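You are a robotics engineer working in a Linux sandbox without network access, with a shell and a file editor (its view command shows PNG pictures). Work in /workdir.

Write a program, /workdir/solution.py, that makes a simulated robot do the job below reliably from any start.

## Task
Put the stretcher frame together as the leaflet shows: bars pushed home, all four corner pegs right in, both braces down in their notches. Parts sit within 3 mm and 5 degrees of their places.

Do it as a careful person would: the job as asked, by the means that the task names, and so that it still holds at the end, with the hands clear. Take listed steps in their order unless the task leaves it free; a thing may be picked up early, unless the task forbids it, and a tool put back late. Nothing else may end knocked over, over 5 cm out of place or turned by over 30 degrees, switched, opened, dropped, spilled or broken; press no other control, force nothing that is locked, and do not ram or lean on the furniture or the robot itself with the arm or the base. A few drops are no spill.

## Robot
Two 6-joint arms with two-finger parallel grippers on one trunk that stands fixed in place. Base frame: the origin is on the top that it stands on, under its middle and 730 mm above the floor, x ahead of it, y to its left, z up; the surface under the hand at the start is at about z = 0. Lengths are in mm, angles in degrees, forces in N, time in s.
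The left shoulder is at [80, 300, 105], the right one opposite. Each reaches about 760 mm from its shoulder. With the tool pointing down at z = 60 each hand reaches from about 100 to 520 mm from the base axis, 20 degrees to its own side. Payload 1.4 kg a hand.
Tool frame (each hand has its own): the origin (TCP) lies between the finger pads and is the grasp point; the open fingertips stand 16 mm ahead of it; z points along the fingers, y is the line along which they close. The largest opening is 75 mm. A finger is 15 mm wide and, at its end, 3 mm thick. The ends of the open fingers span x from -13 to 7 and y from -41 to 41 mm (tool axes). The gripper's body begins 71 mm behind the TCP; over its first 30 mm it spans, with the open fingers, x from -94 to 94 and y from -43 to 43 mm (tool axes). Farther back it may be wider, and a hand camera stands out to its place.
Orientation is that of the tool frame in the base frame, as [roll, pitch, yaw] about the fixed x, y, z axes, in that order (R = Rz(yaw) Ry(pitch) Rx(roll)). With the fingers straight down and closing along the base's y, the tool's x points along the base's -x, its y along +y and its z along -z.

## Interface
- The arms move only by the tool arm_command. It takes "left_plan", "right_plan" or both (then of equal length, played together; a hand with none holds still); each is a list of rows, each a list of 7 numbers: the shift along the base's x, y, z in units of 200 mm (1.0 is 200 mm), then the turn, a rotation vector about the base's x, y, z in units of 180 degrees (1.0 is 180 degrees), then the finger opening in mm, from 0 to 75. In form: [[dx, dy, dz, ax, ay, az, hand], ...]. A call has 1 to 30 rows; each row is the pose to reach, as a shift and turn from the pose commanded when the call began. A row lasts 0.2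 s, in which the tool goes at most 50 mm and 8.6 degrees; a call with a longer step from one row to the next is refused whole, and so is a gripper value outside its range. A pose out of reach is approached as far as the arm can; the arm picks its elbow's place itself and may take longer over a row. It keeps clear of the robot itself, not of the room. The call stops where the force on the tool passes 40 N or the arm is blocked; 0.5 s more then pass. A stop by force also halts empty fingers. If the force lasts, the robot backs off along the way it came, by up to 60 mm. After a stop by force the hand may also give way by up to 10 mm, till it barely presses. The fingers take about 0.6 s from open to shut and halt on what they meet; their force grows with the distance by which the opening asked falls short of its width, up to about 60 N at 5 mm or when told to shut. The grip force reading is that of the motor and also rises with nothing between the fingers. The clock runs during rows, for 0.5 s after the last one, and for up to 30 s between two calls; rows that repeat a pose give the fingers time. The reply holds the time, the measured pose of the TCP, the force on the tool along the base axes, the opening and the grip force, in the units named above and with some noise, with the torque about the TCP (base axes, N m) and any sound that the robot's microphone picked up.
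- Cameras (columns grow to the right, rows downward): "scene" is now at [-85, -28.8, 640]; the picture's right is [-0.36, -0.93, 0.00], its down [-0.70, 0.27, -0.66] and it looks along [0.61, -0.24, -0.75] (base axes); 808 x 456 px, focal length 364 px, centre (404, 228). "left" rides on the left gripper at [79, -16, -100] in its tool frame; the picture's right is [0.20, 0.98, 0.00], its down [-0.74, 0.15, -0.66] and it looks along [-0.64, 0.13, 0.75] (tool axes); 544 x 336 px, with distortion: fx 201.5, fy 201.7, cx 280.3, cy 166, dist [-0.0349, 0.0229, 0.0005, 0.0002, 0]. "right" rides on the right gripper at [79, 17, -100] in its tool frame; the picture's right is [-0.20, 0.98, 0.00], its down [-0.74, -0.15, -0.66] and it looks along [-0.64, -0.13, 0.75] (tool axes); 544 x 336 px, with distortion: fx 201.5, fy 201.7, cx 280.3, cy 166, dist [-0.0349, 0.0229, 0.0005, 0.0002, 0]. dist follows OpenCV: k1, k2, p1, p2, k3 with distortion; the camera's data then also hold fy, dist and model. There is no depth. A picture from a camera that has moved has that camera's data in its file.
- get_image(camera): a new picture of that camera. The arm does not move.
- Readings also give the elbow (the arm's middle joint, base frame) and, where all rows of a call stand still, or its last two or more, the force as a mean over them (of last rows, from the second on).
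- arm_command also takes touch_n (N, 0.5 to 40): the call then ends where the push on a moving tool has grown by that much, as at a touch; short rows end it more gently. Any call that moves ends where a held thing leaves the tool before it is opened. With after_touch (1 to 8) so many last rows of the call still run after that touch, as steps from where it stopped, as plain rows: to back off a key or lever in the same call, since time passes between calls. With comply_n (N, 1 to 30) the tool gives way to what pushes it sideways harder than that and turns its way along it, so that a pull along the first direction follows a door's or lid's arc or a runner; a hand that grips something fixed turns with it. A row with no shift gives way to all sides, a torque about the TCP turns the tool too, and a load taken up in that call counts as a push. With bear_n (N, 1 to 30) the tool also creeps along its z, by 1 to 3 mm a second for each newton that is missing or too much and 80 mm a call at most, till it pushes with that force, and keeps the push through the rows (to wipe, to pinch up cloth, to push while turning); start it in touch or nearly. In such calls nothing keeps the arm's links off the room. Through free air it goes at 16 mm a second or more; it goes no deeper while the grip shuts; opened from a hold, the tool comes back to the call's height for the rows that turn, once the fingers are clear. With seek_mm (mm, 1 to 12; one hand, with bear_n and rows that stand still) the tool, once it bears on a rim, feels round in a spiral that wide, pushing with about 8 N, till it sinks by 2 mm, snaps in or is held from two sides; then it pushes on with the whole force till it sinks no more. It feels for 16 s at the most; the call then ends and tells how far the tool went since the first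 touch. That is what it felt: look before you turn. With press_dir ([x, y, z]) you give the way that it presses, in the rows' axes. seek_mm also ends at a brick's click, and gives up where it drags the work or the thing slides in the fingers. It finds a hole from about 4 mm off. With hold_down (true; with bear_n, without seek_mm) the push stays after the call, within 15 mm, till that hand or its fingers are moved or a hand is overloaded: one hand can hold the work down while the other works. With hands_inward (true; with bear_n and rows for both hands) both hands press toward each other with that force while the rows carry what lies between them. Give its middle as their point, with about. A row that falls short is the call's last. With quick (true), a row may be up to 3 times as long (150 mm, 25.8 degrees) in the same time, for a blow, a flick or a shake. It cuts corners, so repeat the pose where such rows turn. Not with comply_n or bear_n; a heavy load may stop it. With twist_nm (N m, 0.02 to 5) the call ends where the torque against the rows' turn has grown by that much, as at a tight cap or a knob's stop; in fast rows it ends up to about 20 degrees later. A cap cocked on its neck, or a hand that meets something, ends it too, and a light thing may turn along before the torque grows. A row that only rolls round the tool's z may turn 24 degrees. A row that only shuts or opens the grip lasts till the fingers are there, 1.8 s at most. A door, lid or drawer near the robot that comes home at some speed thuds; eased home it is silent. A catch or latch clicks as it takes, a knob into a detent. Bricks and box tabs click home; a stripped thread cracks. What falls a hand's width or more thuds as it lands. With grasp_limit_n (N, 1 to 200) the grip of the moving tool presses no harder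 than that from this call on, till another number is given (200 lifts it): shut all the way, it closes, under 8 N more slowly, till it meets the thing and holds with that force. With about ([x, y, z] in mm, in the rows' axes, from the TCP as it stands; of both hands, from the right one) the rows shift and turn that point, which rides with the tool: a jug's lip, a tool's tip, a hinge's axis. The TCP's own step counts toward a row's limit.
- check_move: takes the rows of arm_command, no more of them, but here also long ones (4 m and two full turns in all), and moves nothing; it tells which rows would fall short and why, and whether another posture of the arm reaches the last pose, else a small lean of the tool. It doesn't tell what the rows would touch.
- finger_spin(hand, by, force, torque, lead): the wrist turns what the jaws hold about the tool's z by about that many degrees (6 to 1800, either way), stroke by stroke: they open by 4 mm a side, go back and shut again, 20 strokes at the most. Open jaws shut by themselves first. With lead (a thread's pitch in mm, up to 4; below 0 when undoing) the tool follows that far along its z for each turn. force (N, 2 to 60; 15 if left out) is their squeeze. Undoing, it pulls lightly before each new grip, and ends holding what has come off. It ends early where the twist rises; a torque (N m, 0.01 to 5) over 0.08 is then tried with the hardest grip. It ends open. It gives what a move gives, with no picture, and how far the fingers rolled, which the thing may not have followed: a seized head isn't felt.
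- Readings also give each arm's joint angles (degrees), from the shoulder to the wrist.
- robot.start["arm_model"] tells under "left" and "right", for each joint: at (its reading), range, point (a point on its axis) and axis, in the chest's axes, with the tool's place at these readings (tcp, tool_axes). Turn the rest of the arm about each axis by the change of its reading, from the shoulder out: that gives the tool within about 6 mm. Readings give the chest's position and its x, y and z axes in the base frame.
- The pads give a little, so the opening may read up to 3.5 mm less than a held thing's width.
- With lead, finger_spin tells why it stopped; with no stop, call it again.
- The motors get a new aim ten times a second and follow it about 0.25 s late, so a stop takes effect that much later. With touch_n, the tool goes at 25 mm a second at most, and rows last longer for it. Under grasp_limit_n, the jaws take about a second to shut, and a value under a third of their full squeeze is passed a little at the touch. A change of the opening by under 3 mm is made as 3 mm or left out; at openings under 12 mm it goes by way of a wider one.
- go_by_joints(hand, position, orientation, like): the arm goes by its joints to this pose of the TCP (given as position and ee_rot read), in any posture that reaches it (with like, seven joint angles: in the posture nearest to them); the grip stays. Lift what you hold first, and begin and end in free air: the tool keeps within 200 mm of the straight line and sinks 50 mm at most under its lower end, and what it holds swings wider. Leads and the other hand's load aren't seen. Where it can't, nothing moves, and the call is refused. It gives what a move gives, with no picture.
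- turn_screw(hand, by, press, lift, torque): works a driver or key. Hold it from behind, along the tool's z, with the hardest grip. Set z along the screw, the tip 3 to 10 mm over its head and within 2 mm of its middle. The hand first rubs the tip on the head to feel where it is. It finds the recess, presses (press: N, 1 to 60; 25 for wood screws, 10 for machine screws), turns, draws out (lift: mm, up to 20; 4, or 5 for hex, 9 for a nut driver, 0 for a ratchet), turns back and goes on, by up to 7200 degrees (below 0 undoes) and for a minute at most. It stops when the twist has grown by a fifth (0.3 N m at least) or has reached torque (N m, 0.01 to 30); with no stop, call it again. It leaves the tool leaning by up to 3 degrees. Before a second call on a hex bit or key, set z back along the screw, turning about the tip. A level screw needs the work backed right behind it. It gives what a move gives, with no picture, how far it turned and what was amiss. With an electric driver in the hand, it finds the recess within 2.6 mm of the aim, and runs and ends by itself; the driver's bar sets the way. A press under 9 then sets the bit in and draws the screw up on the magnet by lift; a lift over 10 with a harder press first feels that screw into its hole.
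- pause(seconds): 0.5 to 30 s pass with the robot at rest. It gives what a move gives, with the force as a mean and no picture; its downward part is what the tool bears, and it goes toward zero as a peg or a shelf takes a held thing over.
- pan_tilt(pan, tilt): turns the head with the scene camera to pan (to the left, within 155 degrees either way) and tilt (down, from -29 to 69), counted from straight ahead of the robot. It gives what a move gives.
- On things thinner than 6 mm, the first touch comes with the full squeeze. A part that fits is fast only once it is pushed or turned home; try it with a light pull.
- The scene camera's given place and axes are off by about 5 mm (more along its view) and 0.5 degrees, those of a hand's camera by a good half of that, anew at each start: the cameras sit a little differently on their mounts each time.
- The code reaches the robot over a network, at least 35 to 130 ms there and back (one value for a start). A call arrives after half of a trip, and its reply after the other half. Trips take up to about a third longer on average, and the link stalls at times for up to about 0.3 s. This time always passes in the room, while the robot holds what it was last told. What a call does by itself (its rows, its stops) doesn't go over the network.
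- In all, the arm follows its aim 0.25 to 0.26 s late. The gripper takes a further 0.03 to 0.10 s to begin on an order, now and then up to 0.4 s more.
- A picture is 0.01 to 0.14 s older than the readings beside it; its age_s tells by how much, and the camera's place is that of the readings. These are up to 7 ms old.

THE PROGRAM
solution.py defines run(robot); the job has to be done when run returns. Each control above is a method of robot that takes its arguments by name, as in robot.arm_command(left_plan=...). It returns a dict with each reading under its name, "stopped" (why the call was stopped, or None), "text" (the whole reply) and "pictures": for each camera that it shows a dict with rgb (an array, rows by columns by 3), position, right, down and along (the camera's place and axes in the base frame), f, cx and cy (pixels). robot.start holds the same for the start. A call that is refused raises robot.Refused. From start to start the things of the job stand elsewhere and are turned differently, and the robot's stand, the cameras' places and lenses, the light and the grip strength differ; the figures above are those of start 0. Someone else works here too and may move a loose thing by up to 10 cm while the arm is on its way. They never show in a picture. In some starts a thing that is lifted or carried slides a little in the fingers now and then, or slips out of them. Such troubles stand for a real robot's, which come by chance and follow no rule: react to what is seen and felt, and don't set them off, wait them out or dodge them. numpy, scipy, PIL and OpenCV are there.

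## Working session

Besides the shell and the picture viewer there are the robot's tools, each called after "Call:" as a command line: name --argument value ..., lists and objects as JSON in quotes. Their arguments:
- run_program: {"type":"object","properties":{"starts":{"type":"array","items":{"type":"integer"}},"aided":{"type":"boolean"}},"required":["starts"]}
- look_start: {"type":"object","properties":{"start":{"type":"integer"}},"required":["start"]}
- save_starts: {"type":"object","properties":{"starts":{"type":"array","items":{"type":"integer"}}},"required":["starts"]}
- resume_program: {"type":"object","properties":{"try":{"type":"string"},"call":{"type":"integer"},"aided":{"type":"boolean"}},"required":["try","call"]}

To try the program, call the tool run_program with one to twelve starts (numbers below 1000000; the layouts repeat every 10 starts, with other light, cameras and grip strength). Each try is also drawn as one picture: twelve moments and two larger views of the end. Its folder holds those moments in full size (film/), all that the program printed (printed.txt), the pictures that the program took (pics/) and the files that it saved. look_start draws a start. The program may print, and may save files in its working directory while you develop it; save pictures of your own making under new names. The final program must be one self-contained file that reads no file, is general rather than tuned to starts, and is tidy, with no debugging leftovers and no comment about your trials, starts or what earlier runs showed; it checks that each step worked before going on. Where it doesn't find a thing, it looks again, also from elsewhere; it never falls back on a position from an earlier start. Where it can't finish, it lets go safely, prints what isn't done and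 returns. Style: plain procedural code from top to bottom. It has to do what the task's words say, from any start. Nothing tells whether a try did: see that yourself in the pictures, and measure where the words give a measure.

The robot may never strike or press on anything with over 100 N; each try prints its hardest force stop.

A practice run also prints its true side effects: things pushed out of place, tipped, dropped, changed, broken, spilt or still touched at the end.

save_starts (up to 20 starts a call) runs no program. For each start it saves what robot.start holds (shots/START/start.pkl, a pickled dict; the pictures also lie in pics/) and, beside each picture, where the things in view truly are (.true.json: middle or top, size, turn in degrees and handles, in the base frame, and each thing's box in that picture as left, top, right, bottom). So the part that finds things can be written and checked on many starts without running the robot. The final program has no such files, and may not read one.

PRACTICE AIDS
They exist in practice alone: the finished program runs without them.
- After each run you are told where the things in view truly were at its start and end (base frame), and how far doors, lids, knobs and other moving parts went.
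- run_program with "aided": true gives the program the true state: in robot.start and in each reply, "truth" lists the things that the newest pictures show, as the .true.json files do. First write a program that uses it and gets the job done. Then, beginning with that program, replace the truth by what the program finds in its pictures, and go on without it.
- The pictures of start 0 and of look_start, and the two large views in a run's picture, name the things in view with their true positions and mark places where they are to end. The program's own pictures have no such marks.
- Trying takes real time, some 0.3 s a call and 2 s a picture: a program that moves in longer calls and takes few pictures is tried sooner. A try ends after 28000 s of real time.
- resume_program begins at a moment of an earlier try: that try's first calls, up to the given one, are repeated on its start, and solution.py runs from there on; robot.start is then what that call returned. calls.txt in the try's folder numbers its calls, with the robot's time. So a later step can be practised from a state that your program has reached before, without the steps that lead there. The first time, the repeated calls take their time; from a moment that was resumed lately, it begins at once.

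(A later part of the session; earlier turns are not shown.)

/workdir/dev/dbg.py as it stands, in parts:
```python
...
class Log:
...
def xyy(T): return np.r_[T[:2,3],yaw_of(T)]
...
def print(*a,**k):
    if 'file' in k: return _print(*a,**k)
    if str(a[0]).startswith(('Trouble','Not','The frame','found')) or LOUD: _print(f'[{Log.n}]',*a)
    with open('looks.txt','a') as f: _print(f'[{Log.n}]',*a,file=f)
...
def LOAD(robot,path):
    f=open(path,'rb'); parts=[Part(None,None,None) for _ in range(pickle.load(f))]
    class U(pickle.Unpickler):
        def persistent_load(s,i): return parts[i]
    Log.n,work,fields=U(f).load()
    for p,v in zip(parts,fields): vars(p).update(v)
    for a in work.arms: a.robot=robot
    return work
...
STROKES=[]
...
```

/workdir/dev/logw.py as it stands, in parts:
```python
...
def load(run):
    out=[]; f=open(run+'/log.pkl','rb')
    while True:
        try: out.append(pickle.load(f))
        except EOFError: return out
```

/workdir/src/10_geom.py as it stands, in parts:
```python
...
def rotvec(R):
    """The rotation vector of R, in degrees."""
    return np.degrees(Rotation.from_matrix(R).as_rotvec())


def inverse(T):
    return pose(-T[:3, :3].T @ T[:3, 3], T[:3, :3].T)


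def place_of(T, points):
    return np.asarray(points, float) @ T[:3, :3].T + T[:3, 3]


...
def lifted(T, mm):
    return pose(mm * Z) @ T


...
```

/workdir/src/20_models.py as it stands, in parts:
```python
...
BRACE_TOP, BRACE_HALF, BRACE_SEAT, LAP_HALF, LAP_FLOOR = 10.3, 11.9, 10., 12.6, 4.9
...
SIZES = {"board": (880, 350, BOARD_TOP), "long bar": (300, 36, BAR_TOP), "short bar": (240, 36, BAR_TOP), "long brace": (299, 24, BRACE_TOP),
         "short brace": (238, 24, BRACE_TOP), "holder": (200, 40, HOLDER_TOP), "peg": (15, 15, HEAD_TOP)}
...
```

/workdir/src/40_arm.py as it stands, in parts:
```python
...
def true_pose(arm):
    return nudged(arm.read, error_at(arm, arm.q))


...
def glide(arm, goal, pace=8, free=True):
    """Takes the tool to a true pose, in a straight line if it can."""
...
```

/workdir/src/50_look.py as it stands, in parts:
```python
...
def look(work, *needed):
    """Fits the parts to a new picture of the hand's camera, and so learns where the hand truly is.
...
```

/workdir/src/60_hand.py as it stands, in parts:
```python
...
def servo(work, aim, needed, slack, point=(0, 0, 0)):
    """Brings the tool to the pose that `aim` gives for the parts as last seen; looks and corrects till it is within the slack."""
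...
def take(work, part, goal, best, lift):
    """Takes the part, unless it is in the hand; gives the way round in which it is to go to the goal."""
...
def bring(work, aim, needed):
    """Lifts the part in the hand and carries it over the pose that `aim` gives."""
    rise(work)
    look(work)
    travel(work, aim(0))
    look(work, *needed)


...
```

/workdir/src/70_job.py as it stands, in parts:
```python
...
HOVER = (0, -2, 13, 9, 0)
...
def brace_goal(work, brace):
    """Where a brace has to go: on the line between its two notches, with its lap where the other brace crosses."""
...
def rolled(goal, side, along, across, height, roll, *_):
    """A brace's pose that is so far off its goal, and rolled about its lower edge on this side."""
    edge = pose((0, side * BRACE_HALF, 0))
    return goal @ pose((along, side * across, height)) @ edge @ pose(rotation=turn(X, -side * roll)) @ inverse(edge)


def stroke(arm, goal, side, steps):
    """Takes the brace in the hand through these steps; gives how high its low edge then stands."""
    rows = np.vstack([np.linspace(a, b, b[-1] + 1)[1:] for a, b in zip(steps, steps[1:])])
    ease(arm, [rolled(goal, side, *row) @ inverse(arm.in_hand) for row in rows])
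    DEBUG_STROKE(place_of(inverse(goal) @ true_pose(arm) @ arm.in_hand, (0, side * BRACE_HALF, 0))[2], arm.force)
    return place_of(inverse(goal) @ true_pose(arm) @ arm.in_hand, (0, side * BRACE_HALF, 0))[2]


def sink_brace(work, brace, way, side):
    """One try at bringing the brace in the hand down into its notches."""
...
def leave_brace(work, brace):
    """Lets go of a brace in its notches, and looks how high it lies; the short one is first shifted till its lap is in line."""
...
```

```bash
cd /workdir && cat src/45_search.py src/50_look.py; cat dev/dbg.py dev/e4.py dev/e5.py; ls runs; cat runs/020_start31/printed.txt | cut -c1-220
```

```text
# ---------------------------------------------------------------- searching pictures for the board and the parts

def scene_view(robot, arms):
    """A new picture of the head's camera, with the pixels that the arms cover marked."""
    picture = robot.get_image(camera="scene")["pictures"]["scene"]
    view = make_view(picture, camera_pose(picture))
    for arm in arms:
        tool, points, _ = links(arm, arm.q)
        chain = np.vstack([points[0] * (1, 1, 0), points[1:], place_of(tool, [(-30, 0, -85), (70, 0, -115), (-10, 0, -70), (0, 0, -15)])])
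        if arm.load and arm.load.kind != "peg":
            chain = np.vstack([chain, place_of(tool @ arm.in_hand, [(-120, 0, 0), (120, 0, 0)])])
        for centre in place_of(inverse(view.camera), np.linspace(chain[:-1], chain[1:], 12).reshape(-1, 3)):
            if centre[2] > 60:
                cv2.circle(view.hidden, project(view, centre[None])[0].astype(int).tolist(), int(56 * view.f[0] * norm(centre) / centre[2] ** 2), 1, -1)
    return view


def ground_grid(origin, half_x, half_y, cell):
    """Points of the plane z = 0 of a pose, as rows by columns by 3."""
    x, y = np.meshgrid(np.arange(-half_x, half_x + 1, cell), np.arange(-half_y, half_y + 1, cell))
    return place_of(origin, np.dstack([x, y, 0 * x]))


def tones_at(view, points):
    """The colours that the picture shows at a grid of points; not a number where they are out of sight."""
    local = place_of(inverse(view.camera), points.reshape(-1, 3))
    pixels = project(view, local)
    tone = cv2.remap(view.tone, pixels.reshape(*points.shape[:2], 2).astype(np.float32), None, cv2.INTER_LINEAR)
    tone[~(in_sight(view, pixels) & (local[:, 2] > 30)).reshape(points.shape[:2])] = np.nan
    return tone


def covers(part, points, margin=0):
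    """Which points lie over or under the part."""
    local = np.abs(place_of(inverse(part.pose), points))
    length, width = SIZES[part.kind][:2]
    return (local[..., 0] < length / 2 + margin) & (local[..., 1] < width / 2 + margin)


def best_rectangle(evidence, grid, length, width, weights):
    """The score and flat pose of the best rectangle; `weights` tells what the evidence within each margin about it counts."""
    cell = norm(grid[0, 1] - grid[0, 0])
    middle = (np.array(evidence.shape[::-1]) - 1) / 2
    side = int(2 * norm(middle)) + 1
    size = lambda margin: tuple(2 * round((mm / 2 + margin) / cell) for mm in (length, width))
    total = lambda image, margin: cv2.boxFilter(image, -1, size(margin), normalize=False, borderType=cv2.BORDER_CONSTANT)
    best = (-np.inf, None, 0)
    for angle in np.arange(0, 180, 1.5):
        warp = cv2.getRotationMatrix2D(tuple(middle), angle, 1)
        warp[:, 2] += side / 2 - middle
        turned = cv2.warpAffine(evidence.astype(np.float32), warp, (side, side))
        _, score, _, at = cv2.minMaxLoc(sum(weight * total(turned, margin) for margin, weight in weights.items()))
        if score > best[0]:
            best = (score, cv2.invertAffineTransform(warp) @ (at[0] - .5, at[1] - .5, 1), angle)
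    score, (column, row), angle = best
    across, down = grid[0, 1] - grid[0, 0], grid[1, 0] - grid[0, 0]
    return score * cell ** 2, flat_pose(*(grid[0, 0] + column * across + row * down), angle + np.degrees(np.arctan2(across[1], across[0])))


def find_board(view):
    """The grey board on the wooden table, or None."""
    grid = ground_grid(pose((400, 0, BOARD_TOP)), 360, 960, 6)
    warmth = tones_at(view, grid)[..., 1]
    if np.isfinite(warmth).mean() < .1:
        return None
    evidence = np.nan_to_num(np.clip((np.nanpercentile(warmth[:, :70], 75) - .33 - warmth) / .12, -1, 1))
    _, where = best_rectangle(evidence, grid, *SIZES["board"][:2], {-24: -1, 0: 2, 24: -1})
    board = Part("board", flat_pose(*where[:2, 3], 0, wrap(yaw_of(where) - 90, 180) + 90), lying(12, 1.5))
    fit(view, [board], spread_of(.01, .01, 4, .3, .3, .01), view.camera[:3, 3])
    return board if board.seen > 60 and board.share > .5 else None


def evidence_of(kind, views, board, grid):
    """For each point of the grid: up to 1 where a part of this kind shows over it, down to -1 where none does."""
    total, on_board = np.zeros(grid.shape[:2]), covers(board, grid, -4)
    for view in views:
        low, high = (tones_at(view, grid + z * Z) for z in (2, SIZES[kind][2] - 1))
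        ground = low[on_board & np.isfinite(low[..., 0])]
        if len(ground) < 500:
            continue
        grey = np.median(ground[ground[:, 1] < np.percentile(ground[:, 1], 70)], axis=0)
        channel, step = (2, .14) if kind == "holder" else (1, .2)
        total += np.nan_to_num(np.clip((np.minimum(low, high)[..., channel] - grey[channel] - step) / step * 1.7, -1, 1))
    return np.clip(total, -1, 1) * (on_board | (kind == "holder"))


def search(views, board, known, kinds):
    """Rough poses of parts of these kinds, as (kind, pose, share of it that shows), apart from the parts that are known."""
    grid = ground_grid(lifted(board.pose, BOARD_TOP), 480, 210, 3)
    evidence = {kind: evidence_of(kind, views, board, grid) for kind in kinds}
    free, kinds, found = np.ones(grid.shape[:2]), list(kinds), []
    for part in known:
        free[covers(part, grid, 3) & (part.kind != "peg")] = 0
    best = {kind: (np.inf, None) for kind in kinds}
    while kinds:
        fresh = set()
        while (kind := max(kinds, key=lambda k: best[k][0])) not in fresh:
            best[kind] = best_rectangle(evidence[kind] * free, grid, *SIZES[kind][:2], {0: 1.5, 6: -.5})
            fresh.add(kind)
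        inside = covers(Part(kind, best[kind][1], None), grid)
        found.append((kind, best[kind][1], (evidence[kind] * free)[inside].mean()))
        free[cv2.dilate(inside.astype(np.uint8), np.ones((3, 3))) > 0] = 0
        kinds.remove(kind)
    return found


# ---------------------------------------------------------------- keeping track of the parts

def spread_about(frame, spread, part):
    """A spread that is given in a frame's axes and about its origin, in the base's axes and about the part's origin."""
    change = np.kron(np.eye(2), frame[:3, :3])
    change[:3, 3:] = np.radians(np.cross(frame[:3, :3].T, part.pose[:3, 3] - frame[:3, 3])).T
    return change @ spread @ change.T


def unsettle(parts, mm, degrees):
    for part in parts:
        part.spread = part.spread + lying(mm, degrees)


def expect_parts(work, tool):
    """Sets where each part should be by now, and how unsure that is."""
    arm = work.arm
    for part in work.parts[1:]:
        if part.held:
            part.pose, part.spread = tool @ arm.in_hand, spread_about(tool, arm.play, part)
        elif part.seat:
            part.pose, part.spread, part.lost = part.seat[0].pose @ part.seat[1], spread_of(1, 1, .1, .3, .3, .01), part.seat[0].lost
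        else:
            unsettle([part], .15, .06)


def hand_view(arm, picture, tool):
    view = make_view(picture, tool @ arm.mount)
    hide_gripper(view, arm.mount, arm.opening)
    return view


def room_to_move(part, tool):
    """How a part may have moved unnoticed: in the fingers, up or down in its hole, or over the board."""
    if part.held:
        return spread_about(tool, spread_of(2.5, .3, 2.5, .5, 8, .5) if part.kind == "peg" else spread_of(5, .3, 4, .5, 5, .5), part)
    return spread_of(0, 0, 6, 2, 2, 0) if part.seat else lying(7, 3)


def look(work, *needed):
    """Fits the parts to a new picture of the hand's camera, and so learns where the hand truly is.

    Parts that don't match are first given more room to have moved, and then left out."""
    arm = work.arm
    picture, tool = arm.robot.get_image(camera=arm.hand)["pictures"][arm.hand], true_pose(arm)
    expect_parts(work, tool)
    parts = [part for part in work.parts if not part.lost]
    before = [(part, part.pose, part.spread) for part in parts]
    doubt, seen, astray = 2 * error_spread(arm) + spread_of(2, 2, 1.5, .6, .6, .6), tool, []
    for attempt in range(4):
        for part, where, spread in before:
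            part.pose, part.spread = seen @ arm.in_hand if part.held else where, spread
        for part in astray:
            if attempt == 2:
                part.spread = part.spread + room_to_move(part, seen)
            if attempt == 3:
                part.lost = not part.held and (part in needed or part.seen > 60 and part.share < .3)
        view = hand_view(arm, picture, seen)
        spread = fit(view, [part for part in parts if not part.lost], doubt, seen[:3, 3], ignored=astray if attempt == 3 else ())
        seen = view.camera @ inverse(arm.mount)
        DEBUG(work, view, parts, gap(seen, tool), picture)
        enough = lambda part: .8 if part in astray and attempt == 2 and part.kind == "peg" else .6
        astray = [part for part in parts[1:] if part.seen > 15 and part.share < enough(part) and (not part.seat or part in needed)]
        if not astray:
            break
    if sum(part.seen * part.share for part in parts if not part.held and not part.lost) < 40:
        raise Trouble("the hand's camera shows too little of what should be there")
    learn_error(arm, seen, spread)
    if arm.load:
        arm.in_hand = inverse(seen) @ arm.load.pose
    for part in needed:
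        if part.lost:
            if part.seat and not part.seat[0].lost:
                part.seat = None
            raise Trouble(f"the {part.kind} isn't where it was")


def post(work, bearing, reach=330, height=135):
    """The tool pointing down, high over the board, at this bearing from the arm's foot."""
    R = turn(Z, bearing)
    return pose(work.arm.points[0] * (1, 1, 0) + R @ (reach, 0, height), R @ DOWN)


def survey(work, attempt):
    """Pictures of the head's camera with the arm to one side and then to the other, so that one shows what the other hides.

    Later attempts turn the head, put the arm elsewhere and use the hand's camera too."""
    arm, views = work.arm, []
    if attempt:
        x, y, _ = work.board.pose[:3, 3]
        arm.robot.pan_tilt(pan=float(np.degrees(np.arctan2(y, x + 85)) + 12 * (-1) ** attempt), tilt=50.)
    for bearing in sorted([(-42, 42), (-30, 0, 55), (-55, -10, 30)][attempt % 3], reverse=bool(arm.q[0] > 0)):
        glide(arm, post(work, bearing), 30)
        views.append(scene_view(arm.robot, work.arms))
        if attempt and arm.learned and not arm.load:
            views.append(hand_view(arm, arm.robot.get_image(camera=arm.hand)["pictures"][arm.hand], true_pose(arm)))
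    return views


def find_parts(work, kinds, attempt):
    """Searches the board for parts of these kinds; gives those that were found."""
    views = survey(work, attempt)
    known = [part for part in work.parts if not part.lost and not part.held]
    for view in views:
        fit(view, [replace(part) for part in known], spread_of(5, 5, 6, .5, .5, .5), view.camera[:3, 3])
    found = [Part(kind, where, lying(4, 1.5)) for kind, where, shows in search(views, work.board, known[1:], kinds) if shows > .25]
    matches = np.zeros((len(found), 2))
    for view in views:
        fit(view, [replace(part) for part in known] + found, spread_of(.5, .5, .5, .05, .05, .05), view.camera[:3, 3], False)
        matches += np.reshape([(part.seen, part.seen * part.share) for part in found], (-1, 2))
        DEBUG(work, view, found, 0)
    for part in found:
        part.spread = lying(2.5, .8)
    return [part for part, (seen, matched) in zip(found, matches) if seen > 25 and matched > .6 * seen]


def find_lost(work):
    """Searches for the parts that weren't where they should be."""
    for attempt in range(4):
        lost = [part for part in work.parts if part.lost and part.kind != "peg"]
        if not lost:
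            return
        if attempt == 3:
            raise Trouble(f"the {lost[0].kind} is nowhere to be seen")
        rise(work)
        for found in find_parts(work, [part.kind for part in lost], attempt):
            part = min((part for part in lost if part.lost and part.kind == found.kind), key=lambda part: norm(part.pose[:3, 3] - found.pose[:3, 3]))
            off_from(found, part.pose)
            DEBUG_NOTE("found", NAME(work, part), xyy(part.pose), "->", xyy(found.pose))
            part.pose, part.spread, part.lost = found.pose, found.spread, False


import pickle, os, copy
np.set_printoptions(precision=1,suppress=True,linewidth=220)
class Log:
    def __init__(s, robot):
        s.r=robot; s.start=robot.start; s.Refused=robot.Refused; s.f=open('log.pkl','wb'); Log.n=0
        pickle.dump(('start',{},robot.start),s.f); s.f.flush()
    def __getattr__(s,name):
        def call(**kw):
            r=getattr(s.r,name)(**kw); Log.n+=1
            pickle.dump((name,kw,{k:v for k,v in r.items() if k!='pictures' or kw.get('camera')=='scene'}),s.f); s.f.flush()
            return r
        return call
def overlay(view,s=2):
    im=cv2.resize(view.rgb.astype(np.uint8)[:,:,::-1],None,fx=s,fy=s,interpolation=cv2.INTER_CUBIC)
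    if hasattr(view,'debug'):
        samples,offsets,match,motion,step,good=view.debug
        px=samples.pixels+samples.normals*(motion@step)[:,None]
        for p,g,w in zip(px,good,samples.weight):
            cv2.circle(im,tuple(np.round(((p+.5)*s-.5)*8).astype(int)),7,((0,200,0) if w>.5 else (200,200,0)) if g else (0,0,255),-1,cv2.LINE_AA,3)
    return im
def NAME(work,p):
    if not hasattr(work,'pegs'): return p.kind
    for n,q in zip(['A','S0','S1','B','sb','lb','h','p0','p1','p2','p3','bd'],work.bars+work.braces+[work.holder]+work.pegs+[work.board]):
        if q is p: return n
    return p.kind
def DEBUG(work,view,parts,d,picture=None):
    arm=work.arm
    if picture is not None:
        with open('looks.pkl','ab') as f: pickle.dump((Log.n,{**picture,'rgb':cv2.imencode('.jpg',picture['rgb'],[1,97])[1]},view.camera,[{**vars(p),'seat':None,'name':NAME(work,p)} for p in parts],arm.mount,arm.opening,d,error_spread(arm)),f)
    os.makedirs('ov',exist_ok=True)
    cv2.imwrite(f'ov/{Log.n:04d}.jpg',overlay(view),[1,85])
    with open('looks.txt','a') as f: print(f'  [{Log.n}] look',d,' '.join(f'{NAME(work,p)}:{p.seen:.0f}/{p.share:.1f}' for p in parts if p.seen>12),file=f)
def xyy(T): return np.r_[T[:2,3],yaw_of(T)]
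def DEBUG_FRAME(work):
    print('frame A',xyy(work.first.pose),*[f'{NAME(work,p)} {xyy(o).round(2).tolist()}' for p in work.bars[1:]+work.braces for o in [off_home(work,p)] if norm(o[:3,3])<70])
_print=print; LOUD=False
def print(*a,**k):
    if 'file' in k: return _print(*a,**k)
    if str(a[0]).startswith(('Trouble','Not','The frame','found')) or LOUD: _print(f'[{Log.n}]',*a)
    with open('looks.txt','a') as f: _print(f'[{Log.n}]',*a,file=f)
def SAVE(work,name):
    robots=[a.robot for a in work.arms]
    for a in work.arms: a.robot=None
    ids={id(p):i for i,p in enumerate(work.parts)}
    class P(pickle.Pickler):
        def persistent_id(s,o): return ids.get(id(o))
    with open(f'ck_{name}.pkl','wb') as f:
        pickle.dump(len(ids),f); P(f).dump((Log.n,work,[vars(p) for p in work.parts]))
    for a,r in zip(work.arms,robots): a.robot=r
def LOAD(robot,path):
    f=open(path,'rb'); parts=[Part(None,None,None) for _ in range(pickle.load(f))]
    class U(pickle.Unpickler):
        def persistent_load(s,i): return parts[i]
    Log.n,work,fields=U(f).load()
    for p,v in zip(parts,fields): vars(p).update(v)
    for a in work.arms: a.robot=robot
    return work
def DEBUG_TRIM(arm,step,way,aim):
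    with open('trims.pkl','ab') as f: pickle.dump((Log.n,arm.q,arm.aim,arm.way,arm.taken_up,arm.lag.copy(),step,aim),f)
STROKES=[]
def DEBUG_STROKE(h,f): STROKES.append(f'{h:.1f}({f[2]:.0f})')
def DEBUG_NOTE(*a):
    print(*a,*STROKES); STROKES.clear()
def DEBUG_STEP(work,name):
    with open('looks.txt','a') as f: _print(f'[{Log.n}] STEP',name,file=f)
    SAVE(work,str(Log.n))

_run=run
def run(robot):
    robot=Log(robot); _run(robot); robot.get_image(camera='scene')

CK='__CK__'
LOUD=True
def run(robot):
    robot=Log(robot); work=LOAD(robot,CK)
    assemble(work, mishaps=1)
    print('left',[s[0] for s in steps_left(work)]); robot.get_image(camera='scene')
002_start4
003_start0
004_start0
005_start4
006_start4
007_start18
007_start4
008_start0
009_start0
010_start0
011_start1
012_start1
013_start1
014_start0
015_start21
015_start22
015_start23
015_start25
015_start26
015_start28
016_start22
017_start22
018_start0
019_start30
019_start31
019_start32
019_start33
019_start35
019_start37
020_start31
[434] frame A [ 256.2 -318.4  -91. ] S0 [0.42, -0.34, -0.16] S1 [-0.37, -0.75, -0.16] B [1.03, 0.07, -0.33]
[434] gaps [-0.1  0.3  0.6  0.1] [ 0.6  0.3 -0.2 -0.3] 1.0
[459] hover -1 [ 0.5 -0.3  0.6  0.5  0.6 -0.1]
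[461] short brace [0.7 1.6 8.4 0.7 0.5 9.9] 8.0(5)
[465] hover 1 [ 1.   0.3  0.6  1.  -0.1 -0.2]
[470] short brace [0.4 0.2 0.2 0.4 0.4 0.9] 5.5(7) 0.8(-1) -0.3(5)
[494] along [-1.3 -0.5 -0.9 -1.3  0.7  3.7]
[501] frame A [ 256.  -318.2  -91.4] S0 [0.25, -0.07, -0.17] S1 [0.1, -1.02, 0.1] B [1.18, -0.08, -0.18] sb [-0.16, -0.74, -0.29]
[501] front [-0.4 -0.2 -0.1 -0.4 -0.1  0.6] lap -0.44
[503] frame A [ 255.6 -318.3  -91.3] S0 [0.76, -0.14, -0.12] S1 [0.5, -0.91, 0.05] B [1.18, 0.67, -0.23] sb [0.51, -0.62, -0.31]
[503] side [-0.2 -0.1  0.2 -0.2  0.  -0.2] lap -0.22
[507] frame A [ 255.9 -318.3  -91.3] S0 [0.32, -0.01, -0.11] S1 [0.23, -1.08, 0.09] B [1.0, 0.29, -0.18] sb [0.35, -0.75, -0.38]
[507] gaps [ 0.2  0.8  1.3 -0. ] [ 0.6  0.3  0.4 -0.3] 1.0
[527] frame A [ 255.8 -318.   -91.3] S0 [0.5, -0.22, -0.22] S1 [0.42, -0.64, -0.21] B [1.09, 0.55, -0.18] sb [0.62, -1.02, -0.34]
[527] gaps [0.2 0.4 0.3 0. ] [ 0.7  0.4  0.6 -0.3] 1.1
[529] frame A [ 255.6 -318.2  -91.3] S0 [0.61, -0.13, -0.14] S1 [0.68, -0.36, -0.2] B [0.95, 1.03, -0.18] sb [0.69, -0.83, -0.28]
[529] lap [-0.  -0.3 -0.  -0.  -0.4 -0.1]
[549] hover -1 [-0.4  0.3  0.6 -0.4  0.4 -0.6]
[551] long brace [-2.  -1.5 10.4 -2.   0.4  8.7] 9.2(6)
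[556] hover 1 [-0.1  1.   0.  -0.1  0.7  1. ]
[560] long brace [0.7 2.2 8.4 0.7 0.3 8.4] 6.4(1) 7.2(4)
[564] hover -1 [-0.3  0.3  0.7 -0.3  0.4  1. ]
[566] long brace [-0.4 -0.5 11.2 -0.4 -0.8 10.7] 9.7(7)
[580] hover 1 [ 0.5  0.9 -1.5  0.5  0.8  0.3]
[584] long brace [0.6 2.  7.8 0.6 1.6 6.6] 5.5(2) 5.7(4)
[624] Trouble: the long brace doesn't go down
[637] frame A [ 254.8 -316.3  -91.7] S0 [0.72, 0.55, 0.2] S1 [-0.17, -0.75, -0.22] B [-0.09, 0.67, -0.12] sb [0.91, -0.16, -0.08]
[637] gaps [0.1 0.7 0.4 1.3] [ 0.8  0.2 -0.1  0.6] -0.1
[652] frame A [ 255.1 -316.   -91.7] S0 [0.4, 0.26, 0.09] S1 [-0.47, -0.1, 0.14] B [0.21, -0.06, -0.1] sb [0.79, -0.41, -0.06]
[652] gaps [ 0.   0.5  0.4 -0.3] [ 0.5 -0.3 -0.4  0.2] 0.2
[654] frame A [ 254.7 -316.4  -91.7] S0 [0.85, 0.59, 0.16] S1 [-0.16, 0.35, 0.12] B [-0.05, 0.75, -0.24] sb [0.91, -0.18, -0.07]
[654] lap [ 0.6 -0.1  0.   0.6 -0.3 -0.2]
[681] hover -1 [-0.1 -0.1  0.1 -0.1 -0.1 -1. ]
[686] long brace [-0.3 -0.3  5.1 -0.3  0.8  6.3] 4.7(2) 3.8(-0) 5.7(6)
[691] hover 1 [ 0.7 -0.4 -0.   0.7 -0.7 -0.7]
[696] long brace [ 1.3 -0.3  0.2  1.3  0.2 -0.3] 4.8(1) 3.3(2) -0.4(-0)
[703] frame A [ 254.6 -316.6  -91.7] S0 [1.0, 0.87, -0.25] S1 [-0.31, -0.37, -0.24] B [-0.29, 0.61, -0.22] sb [0.07, 0.57, -0.02] lb [0.12, 0.6, -0.2]
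[703] front [ 0.7  0.1  0.7  0.7  0.5 -0.2] lap -0.27
[705] frame A [ 254.5 -316.4  -91.7] S0 [1.02, 0.52, -0.05] S1 [-0.18, -0.34, -0.16] B [-0.28, 1.01, -0.23] sb [0.46, 0.25, -0.03] lb [-0.26, 0.81, -0.3]
[705] side [-0.   0.5  0.1 -0.   0.3  0.1] lap 0.05
[705] left []
```

```bash
cd /workdir && ls shots/1 shots/1/pics 2>/dev/null | head -20; python3 -c "
import json,glob
f=sorted(glob.glob('shots/1/**/*scene*.true.json',recursive=True))[0]
d=json.load(open(f)); print(json.dumps(d)[:2500])"; cat dev/t19.py dev/logw.py; ls runs/020_start31; sed -n 1,80p runs/020_start31/looks.txt | cut -c1-200
```

```text
shots/1:
pics
start.pkl

shots/1/pics:
000_left.json
000_left.png
000_left.true.json
000_right.json
000_right.png
000_right.true.json
000_scene.json
000_scene.png
000_scene.true.json
{"time_s": 0.0, "things": [{"name": "long stretcher bar", "centre": [251.0, -314.0, 23.0], "size": [300.0, 36.0, 21.0], "yaw": 89.0, "tilt": 0, "foot_top_z": [12.0, 33.0], "box": [403, 200, 490, 243]}, {"name": "long stretcher bar", "centre": [369.0, -691.0, 23.0], "size": [300.0, 36.0, 21.0], "yaw": 180.0, "tilt": 0, "foot_top_z": [12.0, 33.0], "box": [547, 111, 616, 186]}, {"name": "short stretcher bar", "centre": [382.0, -542.0, 23.0], "size": [36.0, 239.0, 21.0], "yaw": 87.0, "tilt": 0, "foot_top_z": [12.0, 33.0], "box": [531, 158, 551, 188]}, {"name": "short stretcher bar", "centre": [371.0, -91.0, 23.0], "size": [36.0, 239.0, 21.0], "yaw": 91.0, "tilt": 0, "foot_top_z": [12.0, 33.0], "box": [338, 167, 382, 248]}, {"name": "short cross brace", "centre": [371.0, -616.0, 18.0], "size": [238.0, 24.0, 11.0], "yaw": 179.0, "tilt": 0, "foot_top_z": [12.0, 23.0], "box": [538, 138, 578, 184]}, {"name": "long cross brace", "centre": [382.0, -16.0, 18.0], "size": [298.0, 24.0, 11.0], "yaw":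 179.0, "tilt": 0, "foot_top_z": [12.0, 23.0], "box": [310, 164, 348, 267]}, {"name": "corner peg", "centre": [469.0, 67.0, 32.0], "size": [15.0, 15.0, 31.0], "yaw": 89.0, "tilt": 0, "foot_top_z": [16.0, 47.0], "box": [278, 183, 286, 191]}, {"name": "corner peg", "centre": [419.0, 68.0, 32.0], "size": [15.0, 15.0, 31.0], "yaw": 89.0, "tilt": 0, "foot_top_z": [16.0, 47.0], "box": [281, 199, 289, 207]}, {"name": "corner peg", "centre": [369.0, 69.0, 32.0], "size": [15.0, 15.0, 31.0], "yaw": 89.0, "tilt": 0, "foot_top_z": [16.0, 47.0], "box": [284, 216, 293, 224]}, {"name": "corner peg", "centre": [319.0, 70.0, 32.0], "size": [15.0, 15.0, 31.0], "yaw": 89.0, "tilt": 0, "foot_top_z": [16.0, 47.0], "box": [288, 234, 296, 242]}, {"name": "work board", "centre": [376.0, -316.0, 6.0], "size": [880.0, 350.0, 12.0], "yaw": 89.0, "tilt": 0, "foot_top_z": [0.0, 12.0], "box": [259, 103, 633, 299]}, {"name": "peg holder", "centre": [394.0, 68.0, 24.0], "size": [40.0, 200.0, 23.0], "yaw": 89.0, "tilt": 0, "foot_top_z": [12.0, 35.0], "box": [273, 179, 307, 256]}]}
exec(open('/workdir/dev/dv.py').read())
from types import SimpleNamespace as NS
def allp(f):
    f=open(f,'rb'); o=[]
    while True:
        try: o.append(pickle.load(f))
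        except EOFError: return o
def trace(run):
    L=load(run); arm=new_arm(NS(start=L[0][2]),'right'); out=[]
    cmd=None
    for n,(name,kw,r) in enumerate(L[1:],1):
        if name=='go_by_joints':
            cmd=pose(kw['position'],Rotation.from_euler('xyz',kw['orientation'],degrees=True).as_matrix())
            arm.aim=joints_for(arm,cmd,arm.motors); take_reading(arm,r)
        elif name=='arm_command':
            aims=[arm.aim]; m0=arm.motors.copy()
            for row in kw['right_plan']:
                T=nudged(cmd,np.array(row[:6])*(200,200,200,180,180,180)); aims.append(joints_for(arm,T,aims[-1]))
            cmd=T; arm.aim=aims[-1]; take_reading(arm,r)
            if r['stopped']: cmd=forward(arm,arm.motors)[0]; arm.aim=arm.motors; continue
            out.append(dict(n=n,aims=np.array(aims),m0=m0,m=arm.motors.copy(),f=arm.force,grip=kw['right_plan'][-1][6],op=arm.opening,z=arm.read[2,3]))
    return arm,out
if __name__=='__main__':
    D={}
    for run in sorted(glob.glob('/workdir/runs/015_*')):
        arm,out=trace(run); tr={t[0]+1 for t in allp(run+'/trims.pkl')}
        for o in out: o['trim']=o['n'] in tr
        D[run]=out
    pickle.dump(D,open('/workdir/tmp/trace.pkl','wb'))
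    for o in D['/workdir/runs/015_start21'][395:440]:
        print(o['n'],'T' if o['trim'] else ' ','daim',o['aims'][-1]-o['aims'][0],'dm',o['m']-o['m0'],'lag',o['aims'][-1]-o['m'])
import pickle
class Log:
    def __init__(s, robot):
        s.r=robot; s.start=robot.start; s.Refused=robot.Refused; s.f=open('log.pkl','wb'); s.n=0
        pickle.dump(('start',{},robot.start),s.f); s.f.flush()
    def __getattr__(s,name):
        def call(**kw):
            r=getattr(s.r,name)(**kw); s.n+=1
            pickle.dump((name,kw,r),s.f); s.f.flush()
            return r
        return call
def load(run):
    out=[]; f=open(run+'/log.pkl','rb')
    while True:
        try: out.append(pickle.load(f))
        except EOFError: return out
calls.txt
ck_430.pkl
ck_503.pkl
ck_633.pkl
film
film.png
log.pkl
looks.pkl
looks.txt
ov
pics
printed.txt
solution.py
[430] STEP the short brace isn't down
  [432] look [ 0.8 -0.2 -0.5  0.  -0.  -0.1] bd:71/1.0 B:96/1.0 A:179/1.0 S0:145/1.0 S1:99/1.0 sb:148/0.9 p1:20/1.0 p2:36/1.0
  [434] look [-0.5 -0.1  0.4  0.   0.  -0. ] bd:41/1.0 B:41/1.0 A:116/1.0 S0:107/1.0 lb:115/0.7 S1:115/1.0 sb:111/1.0 p0:15/1.0 p1:17/1.0 p2:36/1.0 p3:35/1.0
[434] frame A [ 256.2 -318.4  -91. ] S0 [0.42, -0.34, -0.16] S1 [-0.37, -0.75, -0.16] B [1.03, 0.07, -0.33]
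[434] gaps [-0.1  0.3  0.6  0.1] [ 0.6  0.3 -0.2 -0.3] 1.0
  [436] look [ 3.3 -1.  -0.5  0.1 -0.6  0. ] bd:62/1.0 B:53/1.0 S1:157/1.0 sb:195/1.0 p0:29/1.0
  [443] look [-0.6 -0.2 -0.3  0.1  0.2 -0.1] bd:60/1.0 B:37/1.0 S1:115/1.0 sb:116/1.0 p0:30/1.0
  [445] look [ 0.8 -0.5  0.2 -0.1 -0.1  0.1] bd:59/1.0 B:36/1.0 S1:105/1.0 sb:160/0.9 p0:31/1.0
  [447] look [ 0.1  0.4 -0.   0.1  0.  -0. ] bd:55/1.0 B:31/1.0 S1:94/1.0 sb:103/1.0 p0:32/1.0
  [449] look [ 0.2  0.2  0.1 -0.   0.   0. ] bd:61/1.0 B:31/1.0 S1:95/1.0 sb:66/1.0 p0:33/1.0
  [451] look [-0.2 -0.4 -0.6 -0.  -0.  -0.1] bd:68/1.0 B:58/1.0 S1:157/1.0 sb:66/1.0 p0:30/1.0
  [454] look [ 0.  -0.3 -0.4 -0.   0.1 -0.2] B:43/1.0 A:171/1.0 S0:148/1.0 lb:64/0.8 S1:149/1.0 sb:45/1.0 p1:20/1.0 p2:41/1.0
  [456] look [ 0.6 -0.3  0.4 -0.1 -0.1 -0.1] B:38/1.0 A:169/1.0 S0:162/1.0 lb:38/1.0 S1:141/1.0 sb:44/1.0 p1:21/1.0 p2:28/1.0
  [459] look [ 0.  -0.6 -0.1 -0.2  0.2  0. ] B:37/1.0 A:169/1.0 S0:161/1.0 lb:40/1.0 S1:145/1.0 sb:45/0.9 p1:21/1.0 p2:25/1.0
[459] hover -1 [ 0.5 -0.3  0.6  0.5  0.6 -0.1]
  [461] look [-0.1  0.3 -0.1  0.1  0.1 -0.1] B:35/1.0 A:251/1.0 S0:167/1.0 lb:21/1.0 S1:143/1.0 sb:43/1.0 p1:20/1.0 p2:23/1.0
[461] short brace [0.7 1.6 8.4 0.7 0.5 9.9] 8.0(5)
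  [463] look [ 1.4 -0.6  0.   0.  -0.3 -0.1] bd:26/1.0 B:29/0.9 A:152/0.9 S0:176/1.0 S1:123/1.0 sb:46/1.0 p1:29/1.0 p2:41/1.0
  [465] look [ 0.2 -0.  -0.2  0.1  0.  -0. ] bd:26/1.0 B:33/0.9 A:152/1.0 S0:177/1.0 S1:124/1.0 sb:48/1.0 p1:29/1.0 p2:41/1.0
[465] hover 1 [ 1.   0.3  0.6  1.  -0.1 -0.2]
  [470] look [-0.4 -0.5  0.1  0.   0.2  0. ] bd:13/1.0 B:24/1.0 A:169/1.0 S0:168/1.0 S1:145/1.0 sb:68/0.9 p1:24/1.0 p2:30/1.0
[470] short brace [0.4 0.2 0.2 0.4 0.4 0.9] 5.5(7) 0.8(-1) -0.3(5)
  [476] look [ 0.2 -0.5 -0.7 -0.1  0.1 -0. ] bd:13/1.0 B:25/1.0 A:266/0.9 S0:165/1.0 S1:144/1.0 sb:70/0.8 p1:24/1.0 p2:28/1.0
  [482] look [-0.   0.2  0.2  0.  -0.   0.1] bd:13/1.0 B:31/1.0 A:260/1.0 S0:165/1.0 S1:142/1.0 sb:69/0.9 p1:24/1.0 p2:28/1.0
  [488] look [ 0.  -0.1  0.  -0.1 -0.   0.1] bd:12/1.0 B:31/1.0 A:243/0.9 S0:165/1.0 S1:142/1.0 sb:68/0.9 p1:24/1.0 p2:27/1.0
  [494] look [ 0.4 -0.2  0.3  0.  -0.   0. ] bd:13/1.0 B:26/1.0 A:238/0.9 S0:167/1.0 S1:142/1.0 sb:76/1.0 p1:24/1.0 p2:27/0.9
[494] along [-1.3 -0.5 -0.9 -1.3  0.7  3.7]
  [499] look [ 0.2 -1.2 -0.4  0.   0.  -0.1] bd:53/1.0 B:35/1.0 A:195/1.0 S0:104/1.0 lb:116/0.7 S1:105/1.0 sb:65/0.8 p0:15/1.0 p1:17/1.0 p2:35/1.0 p3:36/1.0
  [501] look [ 0.2 -1.   0.   0.   0.  -0. ] bd:69/1.0 B:88/1.0 A:136/1.0 S0:144/1.0 S1:91/1.0 sb:57/0.9 p1:20/1.0 p2:36/1.0
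[501] frame A [ 256.  -318.2  -91.4] S0 [0.25, -0.07, -0.17] S1 [0.1, -1.02, 0.1] B [1.18, -0.08, -0.18] sb [-0.16, -0.74, -0.29]
[501] front [-0.4 -0.2 -0.1 -0.4 -0.1  0.6] lap -0.44
  [503] look [ 0.8 -1.5  0.1  0.   0.7 -0. ] bd:55/1.0 B:96/0.8 A:118/0.9 S0:66/1.0 S1:60/0.9 sb:111/0.9 p1:15/1.0 p2:15/0.8 p3:38/1.0
[503] frame A [ 255.6 -318.3  -91.3] S0 [0.76, -0.14, -0.12] S1 [0.5, -0.91, 0.05] B [1.18, 0.67, -0.23] sb [0.51, -0.62, -0.31]
[503] side [-0.2 -0.1  0.2 -0.2  0.  -0.2] lap -0.22
[503] STEP the long brace isn't down
  [505] look [-0.3 -0.3 -0.4  0.1  0.   0. ] bd:51/1.0 B:35/1.0 A:141/1.0 S0:105/1.0 lb:117/0.7 S1:106/1.0 sb:66/0.7 p0:15/1.0 p1:17/1.0 p2:35/1.0 p3:36/1.0
  [507] look [ 0.1 -0.7  0.   0.1 -0.  -0. ] bd:68/1.0 B:87/1.0 A:99/1.0 S0:145/1.0 S1:91/1.0 sb:58/0.9 p1:20/1.0 p2:36/1.0
[507] frame A [ 255.9 -318.3  -91.3] S0 [0.32, -0.01, -0.11] S1 [0.23, -1.08, 0.09] B [1.0, 0.29, -0.18] sb [0.35, -0.75, -0.38]
[507] gaps [ 0.2  0.8  1.3 -0. ] [ 0.6  0.3  0.4 -0.3] 1.0
  [509] look [ 0.5 -0.5  0.2 -0.4  0.2  0.1] bd:58/1.0 B:37/1.0 A:91/1.0 S1:226/1.0 p0:41/1.0 p2:36/1.0
  [511] look [ 0.4  0.6 -0.2  0.  -0.1  0.1] bd:60/1.0 B:32/1.0 A:107/1.0 S1:274/0.8 p0:43/1.0 p2:31/1.0
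  [513] look [-0.1 -0.6 -0.1 -0.1 -0.   0.1] bd:60/1.0 B:27/1.0 A:111/1.0 S1:286/0.8 p0:24/1.0 p2:34/1.0
  [520] look [ 0.2 -0.5 -0.3 -0.  -0.1 -0. ] bd:59/1.0 B:24/1.0 A:111/1.0 S1:293/0.8 p0:14/1.0 p2:34/1.0
  [525] look [ 0.3 -0.3 -0.4  0.2  0.1  0. ] bd:66/1.0 B:85/1.0 A:102/1.0 S0:148/1.0 S1:94/1.0 sb:57/1.0 p1:19/1.0 p2:36/1.0
  [527] look [-0.6 -1.1  0.5 -0.   0.1 -0. ] bd:48/1.0 B:39/1.0 A:89/1.0 S0:106/1.0 lb:117/0.7 S1:107/1.0 sb:68/0.8 p0:15/1.0 p1:17/1.0 p2:36/1.0 p3:35/1.0
[527] frame A [ 255.8 -318.   -91.3] S0 [0.5, -0.22, -0.22] S1 [0.42, -0.64, -0.21] B [1.09, 0.55, -0.18] sb [0.62, -1.02, -0.34]
[527] gaps [0.2 0.4 0.3 0. ] [ 0.7  0.4  0.6 -0.3] 1.1
  [529] look [ 0.7 -1.9 -0.2 -0.1  0.1 -0.3] bd:54/1.0 B:96/0.8 A:120/1.0 S0:50/1.0 S1:60/1.0 sb:111/1.0 p1:15/1.0 p2:15/1.0 p3:37/1.0
[529] frame A [ 255.6 -318.2  -91.3] S0 [0.61, -0.13, -0.14] S1 [0.68, -0.36, -0.2] B [0.95, 1.03, -0.18] sb [0.69, -0.83, -0.28]
[529] lap [-0.  -0.3 -0.  -0.  -0.4 -0.1]
  [531] look [-0.1 -0.4  0.4  0.5 -0.3 -0.2] bd:56/1.0 B:94/0.9 A:19/1.0 S0:177/1.0 lb:172/1.0 sb:53/1.0 h:99/0.8 p1:21/1.0
  [534] look [-1.1 -1.   0.2 -0.  -0.   0. ] bd:61/1.0 B:95/1.0 S0:169/1.0 lb:163/1.0 sb:35/0.9 h:119/0.8 p1:15/1.0
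  [536] look [ 0.4 -0.1  0.1  0.  -0.   0. ] bd:60/1.0 B:94/1.0 S0:161/1.0 lb:133/1.0 sb:31/0.9 h:121/0.8 p1:22/1.0
  [538] look [-0.2 -0.2  0.   0.1 -0.  -0. ] bd:58/1.0 B:91/1.0 S0:156/1.0 lb:105/1.0 sb:24/0.9 h:124/0.8 p1:25/1.0
  [540] look [ 0.  -0.1 -0.1 -0.  -0.  -0. ] bd:58/1.0 B:97/1.0 S0:157/1.0 lb:59/1.0 sb:24/0.9 h:133/0.7 p1:25/1.0
  [542] look [ 1.   0.  -0.8  0.2 -0.2 -0.1] bd:58/1.0 B:100/0.9 A:21/1.0 S0:177/1.0 lb:102/1.0 sb:58/1.0 h:122/0.8 p1:22/1.0
  [545] look [ 0.9  0.5 -0.4 -0.1 -0.3  0.1] bd:64/1.0 B:151/0.8 A:144/1.0 S0:22/1.0 lb:115/1.0 sb:95/1.0
  [547] look [-0.7 -0.1  0.4 -0.1  0.1  0. ] bd:64/1.0 B:167/0.8 A:153/1.0 S0:36/0.9 lb:85/1.0 sb:103/1.0
  [549] look [ 0.2 -0.3  0.  -0.  -0.1  0. ] bd:65/1.0 B:167/1.0 A:154/1.0 S0:39/0.9 lb:118/1.0 sb:103/1.0
[549] hover -1 [-0.4  0.3  0.6 -0.4  0.4 -0.6]
  [551] look [-0.2  1.9 -0.6  0.4 -0.1  0.3] bd:66/1.0 B:168/1.0 A:158/1.0 S0:55/1.0 lb:84/1.0 sb:93/1.0
[551] long brace [-2.  -1.5 10.4 -2.   0.4  8.7] 9.2(6)
  [553] look [-0.7  0.1  0.  -0.2 -0.   0.1] bd:57/1.0 B:141/0.9 A:159/0.8 S0:54/1.0 lb:85/1.0 sb:84/1.0 p0:17/1.0
  [556] look [-0.3  0.1  0.1 -0.  -0.  -0. ] bd:56/1.0 B:143/0.9 A:161/1.0 S0:52/1.0 lb:117/1.0 sb:83/1.0 p0:14/1.0
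[556] hover 1 [-0.1  1.   0.  -0.1  0.7  1. ]
  [560] look [-0.2 -0.3 -0.1  0.  -0.1 -0.2] bd:55/1.0 B:148/1.0 A:161/1.0 S0:52/1.0 lb:84/1.0 sb:79/1.0
[560] long brace [0.7 2.2 8.4 0.7 0.3 8.4] 6.4(1) 7.2(4)
  [562] look [ 0.5 -0.2  0.1 -0.  -0.3  0. ] bd:66/1.0 B:163/1.0 A:153/0.9 S0:35/0.9 lb:117/1.0 sb:101/1.0
  [564] look [-0.7  0.1  0.1  0.   0.1  0.1] bd:62/1.0 B:165/1.0 A:147/1.0 S0:40/1.0 lb:118/1.0 sb:101/1.0
[564] hover -1 [-0.3  0.3  0.7 -0.3  0.4  1. ]
  [566] look [-0.5  0.9  0.1  0.1  0.1  0. ] bd:64/1.0 B:164/1.0 A:159/1.0 S0:49/0.9 lb:117/1.0 sb:97/1.0
[566] long brace [-0.4 -0.5 11.2 -0.4 -0.8 10.7] 9.7(7)
  [568] look [-0.   0.5 -0.3 -0.1 -0.   0.1] bd:56/1.0 B:139/1.0 A:160/1.0 S0:56/1.0 lb:117/1.0 sb:81/1.0 p0:20/1.0
  [575] look [-0.1  0.1  0.5 -0.  -0.1  0.1] bd:54/1.0 B:144/1.0 A:161/1.0 S0:54/1.0 lb:84/1.0 sb:81/1.0 p0:15/1.0
  [580] look [ 0.   0.3 -0.3  0.1  0.  -0.1] bd:55/1.0 B:144/1.0 A:159/1.0 S0:56/1.0 lb:116/1.0 sb:81/1.0 p0:14/1.0
[580] hover 1 [ 0.5  0.9 -1.5  0.5  0.8  0.3]
  [584] look [ 0.1  0.3  0.1  0.  -0.1 -0. ] bd:55/1.0 B:145/1.0 A:172/1.0 S0:59/0.9 lb:83/1.0 sb:80/1.0
[584] long brace [0.6 2.  7.8 0.6 1.6 6.6] 5.5(2) 5.7(4)
  [586] look [ 0.1  0.7  0.1 -0.2  0.1  0.2] bd:62/1.0 B:131/1.0 A:162/0.8 S0:46/1.0 lb:116/1.0 sb:95/1.0 p0:17/1.0
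  [588] look [ 0.1  1.   0.3  0.  -0.1  0.2] bd:23/0.9 B:138/1.0 A:59/1.0 S0:164/1.0 lb:118/1.0 S1:15/1.0 sb:125/1.0 h:91/1.0 p0:25/1.0
```

```bash
cd /workdir && cat > dev/e6.py <<'EOF'

CK='__CK__'
LOUD=True
class TLog(Log):
    def __getattr__(s,name):
        call=Log.__getattr__(s,name)
        def c(**kw):
            r=call(**kw)
            if 'truth' in r: TLog.truth=r['truth']
            return r
        return c
def truth_of(name):
    t=TLog.truth
    t=t['things'] if isinstance(t,dict) else t
    return [(x['centre'],x['yaw'],x['tilt'],x['foot_top_z']) for x in t if x['name']==name]
def state(work,brace,goal,side,tag):
    arm=work.arm
    def rep(T):
        o=inverse(goal)@T; L=SIZES[brace.kind][0]/2-18
        e=place_of(o,[(-L,side*BRACE_HALF,0),(L,side*BRACE_HALF,0)])
        return f'along {o[0,3]:.1f} across {side*e[0,1]-BRACE_HALF:.1f} {side*e[1,1]-BRACE_HALF:.1f} h {e[0,2]:.1f} {e[1,2]:.1f} roll {-side*rotvec(o[:3,:3])[0]:.1f}'
    a=rep(true_pose(arm)@arm.in_hand); f=goal[:3,:3].T@arm.force*(1,side,1)
    look(work)
    print(tag,'| read',a,'| seen',rep(brace.pose),'| F',f,'| lag',arm.aim-arm.motors,'| T',truth_of(brace.kind.replace(' ',' cross ')))
def experiment(work,brace,way,side,steps):
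    arm=work.arm
    hover = lambda mm: lifted(rolled(brace_goal(work, brace) @ way, side, *HOVER), mm) @ inverse(arm.in_hand)
    glide(arm, hover(3), 4); look(work)
    servo(work, lambda: hover(0), [], (.9, .9, 1.2, 1, .6, .35), arm.in_hand[:3, 3])
    goal = brace_goal(work, brace) @ way
    print('side',side,'way',way[0,0],'goal',xyy(goal),'q',arm.q,'inhand',arm.in_hand[:3,3],rotvec(arm.in_hand[:3,:3]))
    state(work,brace,goal,side,'hover')
    for a,b in zip(steps,steps[1:]):
        stroke(arm,goal,side,[a,b]); STROKES.clear(); state(work,brace,goal,side,str(b[:4]))
def run(robot):
    robot=TLog(robot); work=LOAD(robot,CK); arm=work.arm
    S=[HOVER,(0,-2,10,9,4),(0,-2,7.5,9,4),(0,-2,5,9,4),(0,0,5,9,4),(0,2.5,4.5,9,4),(0,4.5,4,9,4),(0,4,1,6,4)]
    for brace in work.braces:
        way = take(work, brace, brace_goal(work, brace), -30 if brace.kind == "long brace" else -45, 40)
        hover = lambda side: rolled(brace_goal(work, brace) @ way, side, *HOVER) @ inverse(arm.in_hand)
        bring(work, lambda mm: hover(-1), [])
        for side in (-1,1):
            experiment(work,brace,way,side,S)
        if brace.kind=='short brace':
            for side in (1,-1,1):
                if sink_brace(work,brace,way,side): break
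            leave_brace(work,brace)
EOF
./mkr e6 019_start31 430; echo ok
```

```text
ok
```

Call:
resume_program --try "019_start31" --call 430 --aided true

```text
start 31: the program ran to its end; ended at 1011 s after 196 calls; force stops 0; side effects: str brace b is still touched; picture: runs/021_start31/film.png
truly, at the start (base frame, mm): long stretcher bar middle [251.0, -314.0, 23.0], turned 89.0 degrees; long stretcher bar middle [369.0, -691.0, 23.0], turned 180.0 degrees; short stretcher bar middle [382.0, -542.0, 23.0], turned 87.0 degrees; short stretcher bar middle [371.0, -91.0, 23.0], turned 91.0 degrees; short cross brace middle [371.0, -616.0, 18.0], turned 179.0 degrees; long cross brace middle [382.0, -16.0, 18.0], turned 179.0 degrees; corner peg middle [469.0, 67.0, 32.0], turned 89.0 degrees; corner peg middle [419.0, 68.0, 32.0], turned 89.0 degrees; corner peg middle [369.0, 69.0, 32.0], turned 89.0 degrees; corner peg middle [319.0, 70.0, 32.0], turned 89.0 degrees; work board middle [376.0, -316.0, 6.0], turned 89.0 degrees; peg holder middle [394.0, 68.0, 24.0], turned 89.0 degrees
truly, at the end (base frame, mm): long stretcher bar middle [248.0, -313.0, 23.0], turned 88.0 degrees; long stretcher bar middle [453.0, -319.0, 23.0], turned 88.0 degrees; short stretcher bar middle [346.0, -448.0, 23.0], turned 88.0 degrees; short stretcher bar middle [353.0, -184.0, 23.0], turned 88.0 degrees; short cross brace middle [350.0, -316.0, 28.0], turned 178.0 degrees; long cross brace middle [349.0, -315.0, 35.0], turned 88.0 degrees; corner peg middle [449.0, -451.0, 30.0], turned 14.0 degrees; corner peg middle [456.0, -187.0, 30.0], turned 70.0 degrees; corner peg middle [245.0, -445.0, 30.0], turned 14.0 degrees; corner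 peg middle [252.0, -181.0, 30.0], turned 73.0 degrees; work board middle [376.0, -316.0, 6.0], turned 89.0 degrees; peg holder middle [396.0, 71.0, 24.0], turned 90.0 degrees
 | read along 0.5 across -0.1 -0.6 h 4.2 4.7 roll 9.8 | seen along 0.3 across -0.6 -0.9 h 4.3 4.4 roll 9.6 | F [-1.2 -9.3 -1.2] | lag [ 0.2  1.2 -1.7 -1.7 -0.7 -0.9] | T [([353.0, -314.0, 34.0], 88.0, 7, [27.0, 41.0])]
[606] (0, 4, 1, 6) | read along 0.2 across 0.2 -0.2 h 5.1 4.2 roll 6.6 | seen along 0.5 across -0.5 -0.6 h 4.0 4.2 roll 6.8 | F [-0.3  5.9  4.1] | lag [-0.5 -0.9  1.1 -2.3 -1.  -1. ] | T [([353.0, -314.0, 34.0], 88.0, 4, [27.0, 40.0])]
[611] side 1 way -1.0 goal [ 357.6 -321.2   88.5] q [ -7.6  -5.5 127.2  44.1  87.5  87.3] inhand [-30.5  -0.3  17.4] [-177.1    0.4   -0.4]
[612] hover | read along 0.0 across -1.6 -1.9 h 12.9 12.8 roll 9.3 | seen along -0.0 across -1.4 -1.9 h 12.9 12.6 roll 9.2 | F [ 0.2 -4.8  1.9] | lag [-0.3 -1.1  0.6 -0.9  0.7  0.8] | T [([353.0, -314.0, 43.0], 88.0, 12, [35.0, 51.0])]
[614] (0, -2, 10, 9) | read along -0.1 across -1.0 -1.8 h 9.3 9.1 roll 8.8 | seen along 0.6 across -1.7 -1.9 h 9.1 9.9 roll 9.0 | F [ 0.8 -0.5  3.1] | lag [-0.4  0.8  0.8 -1.  -0.9 -1.1] | T [([354.0, -314.0, 40.0], 88.0, 12, [31.0, 48.0])]
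[616] (0, -2, 7.5, 9) | read along -0.4 across -1.0 -0.6 h 7.4 6.3 roll 8.8 | seen along -1.1 across -0.7 -1.0 h 7.7 6.0 roll 8.6 | F [-0.1 -0.3  4.4] | lag [-0.5  0.9  0.7 -1.   0.4 -0.9] | T [([353.0, -315.0, 37.0], 88.0, 12, [28.0, 46.0])]
[618] (0, -2, 5, 9) | read along -0.5 across -1.0 -1.2 h 5.8 5.4 roll 9.0 | seen along 0.2 across -1.6 -1.2 h 5.6 5.7 roll 9.1 | F [1.5 1.9 4.2] | lag [-0.4  1.1  0.8 -1.1 -0.9 -0.8] | T [([353.0, -314.0, 36.0], 88.0, 12, [28.0, 44.0])]
[620] (0, 0, 5, 9) | read along 0.4 across -1.3 -1.5 h 5.8 6.1 roll 9.4 | seen along 0.5 across -0.8 -1.2 h 5.2 6.0 roll 9.3 | F [ 0.1 -7.   1.7] | lag [-0.5 -1.1  0.9 -0.8 -0.8  0.7] | T [([353.0, -314.0, 36.0], 88.0, 13, [28.0, 44.0])]
[622] (0, 2.5, 4.5, 9) | read along 0.2 across 0.7 1.2 h 6.5 6.6 roll 9.5 | seen along 0.2 across 0.4 0.8 h 6.4 6.3 roll 9.4 | F [ 0.5 -6.6  0. ] | lag [-0.4 -1.   1.   1.1  0.7 -0.8] | T [([351.0, -314.0, 37.0], 88.0, 13, [28.0, 45.0])]
[624] (0, 4.5, 4, 9) | read along -0.1 across 2.1 2.9 h 6.8 6.5 roll 9.9 | seen along 0.4 across 1.0 1.3 h 7.6 7.4 roll 9.6 | F [ 1.3 -7.2  1.7] | lag [-0.4 -0.7  0.8  1.4  0.8 -0.7] | T [([349.0, -314.0, 37.0], 88.0, 13, [29.0, 46.0])]
[626] (0, 4, 1, 6) | read along 0.6 across 1.8 2.2 h 4.6 5.3 roll 6.5 | seen along -0.1 across 0.9 1.1 h 5.6 5.5 roll 6.4 | F [-0.6  6.5  0.3] | lag [ 0.3  1.1 -0.8  0.6  0.8  0.8] | T [([349.0, -315.0, 35.0], 88.0, 10, [27.0, 42.0])]
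```

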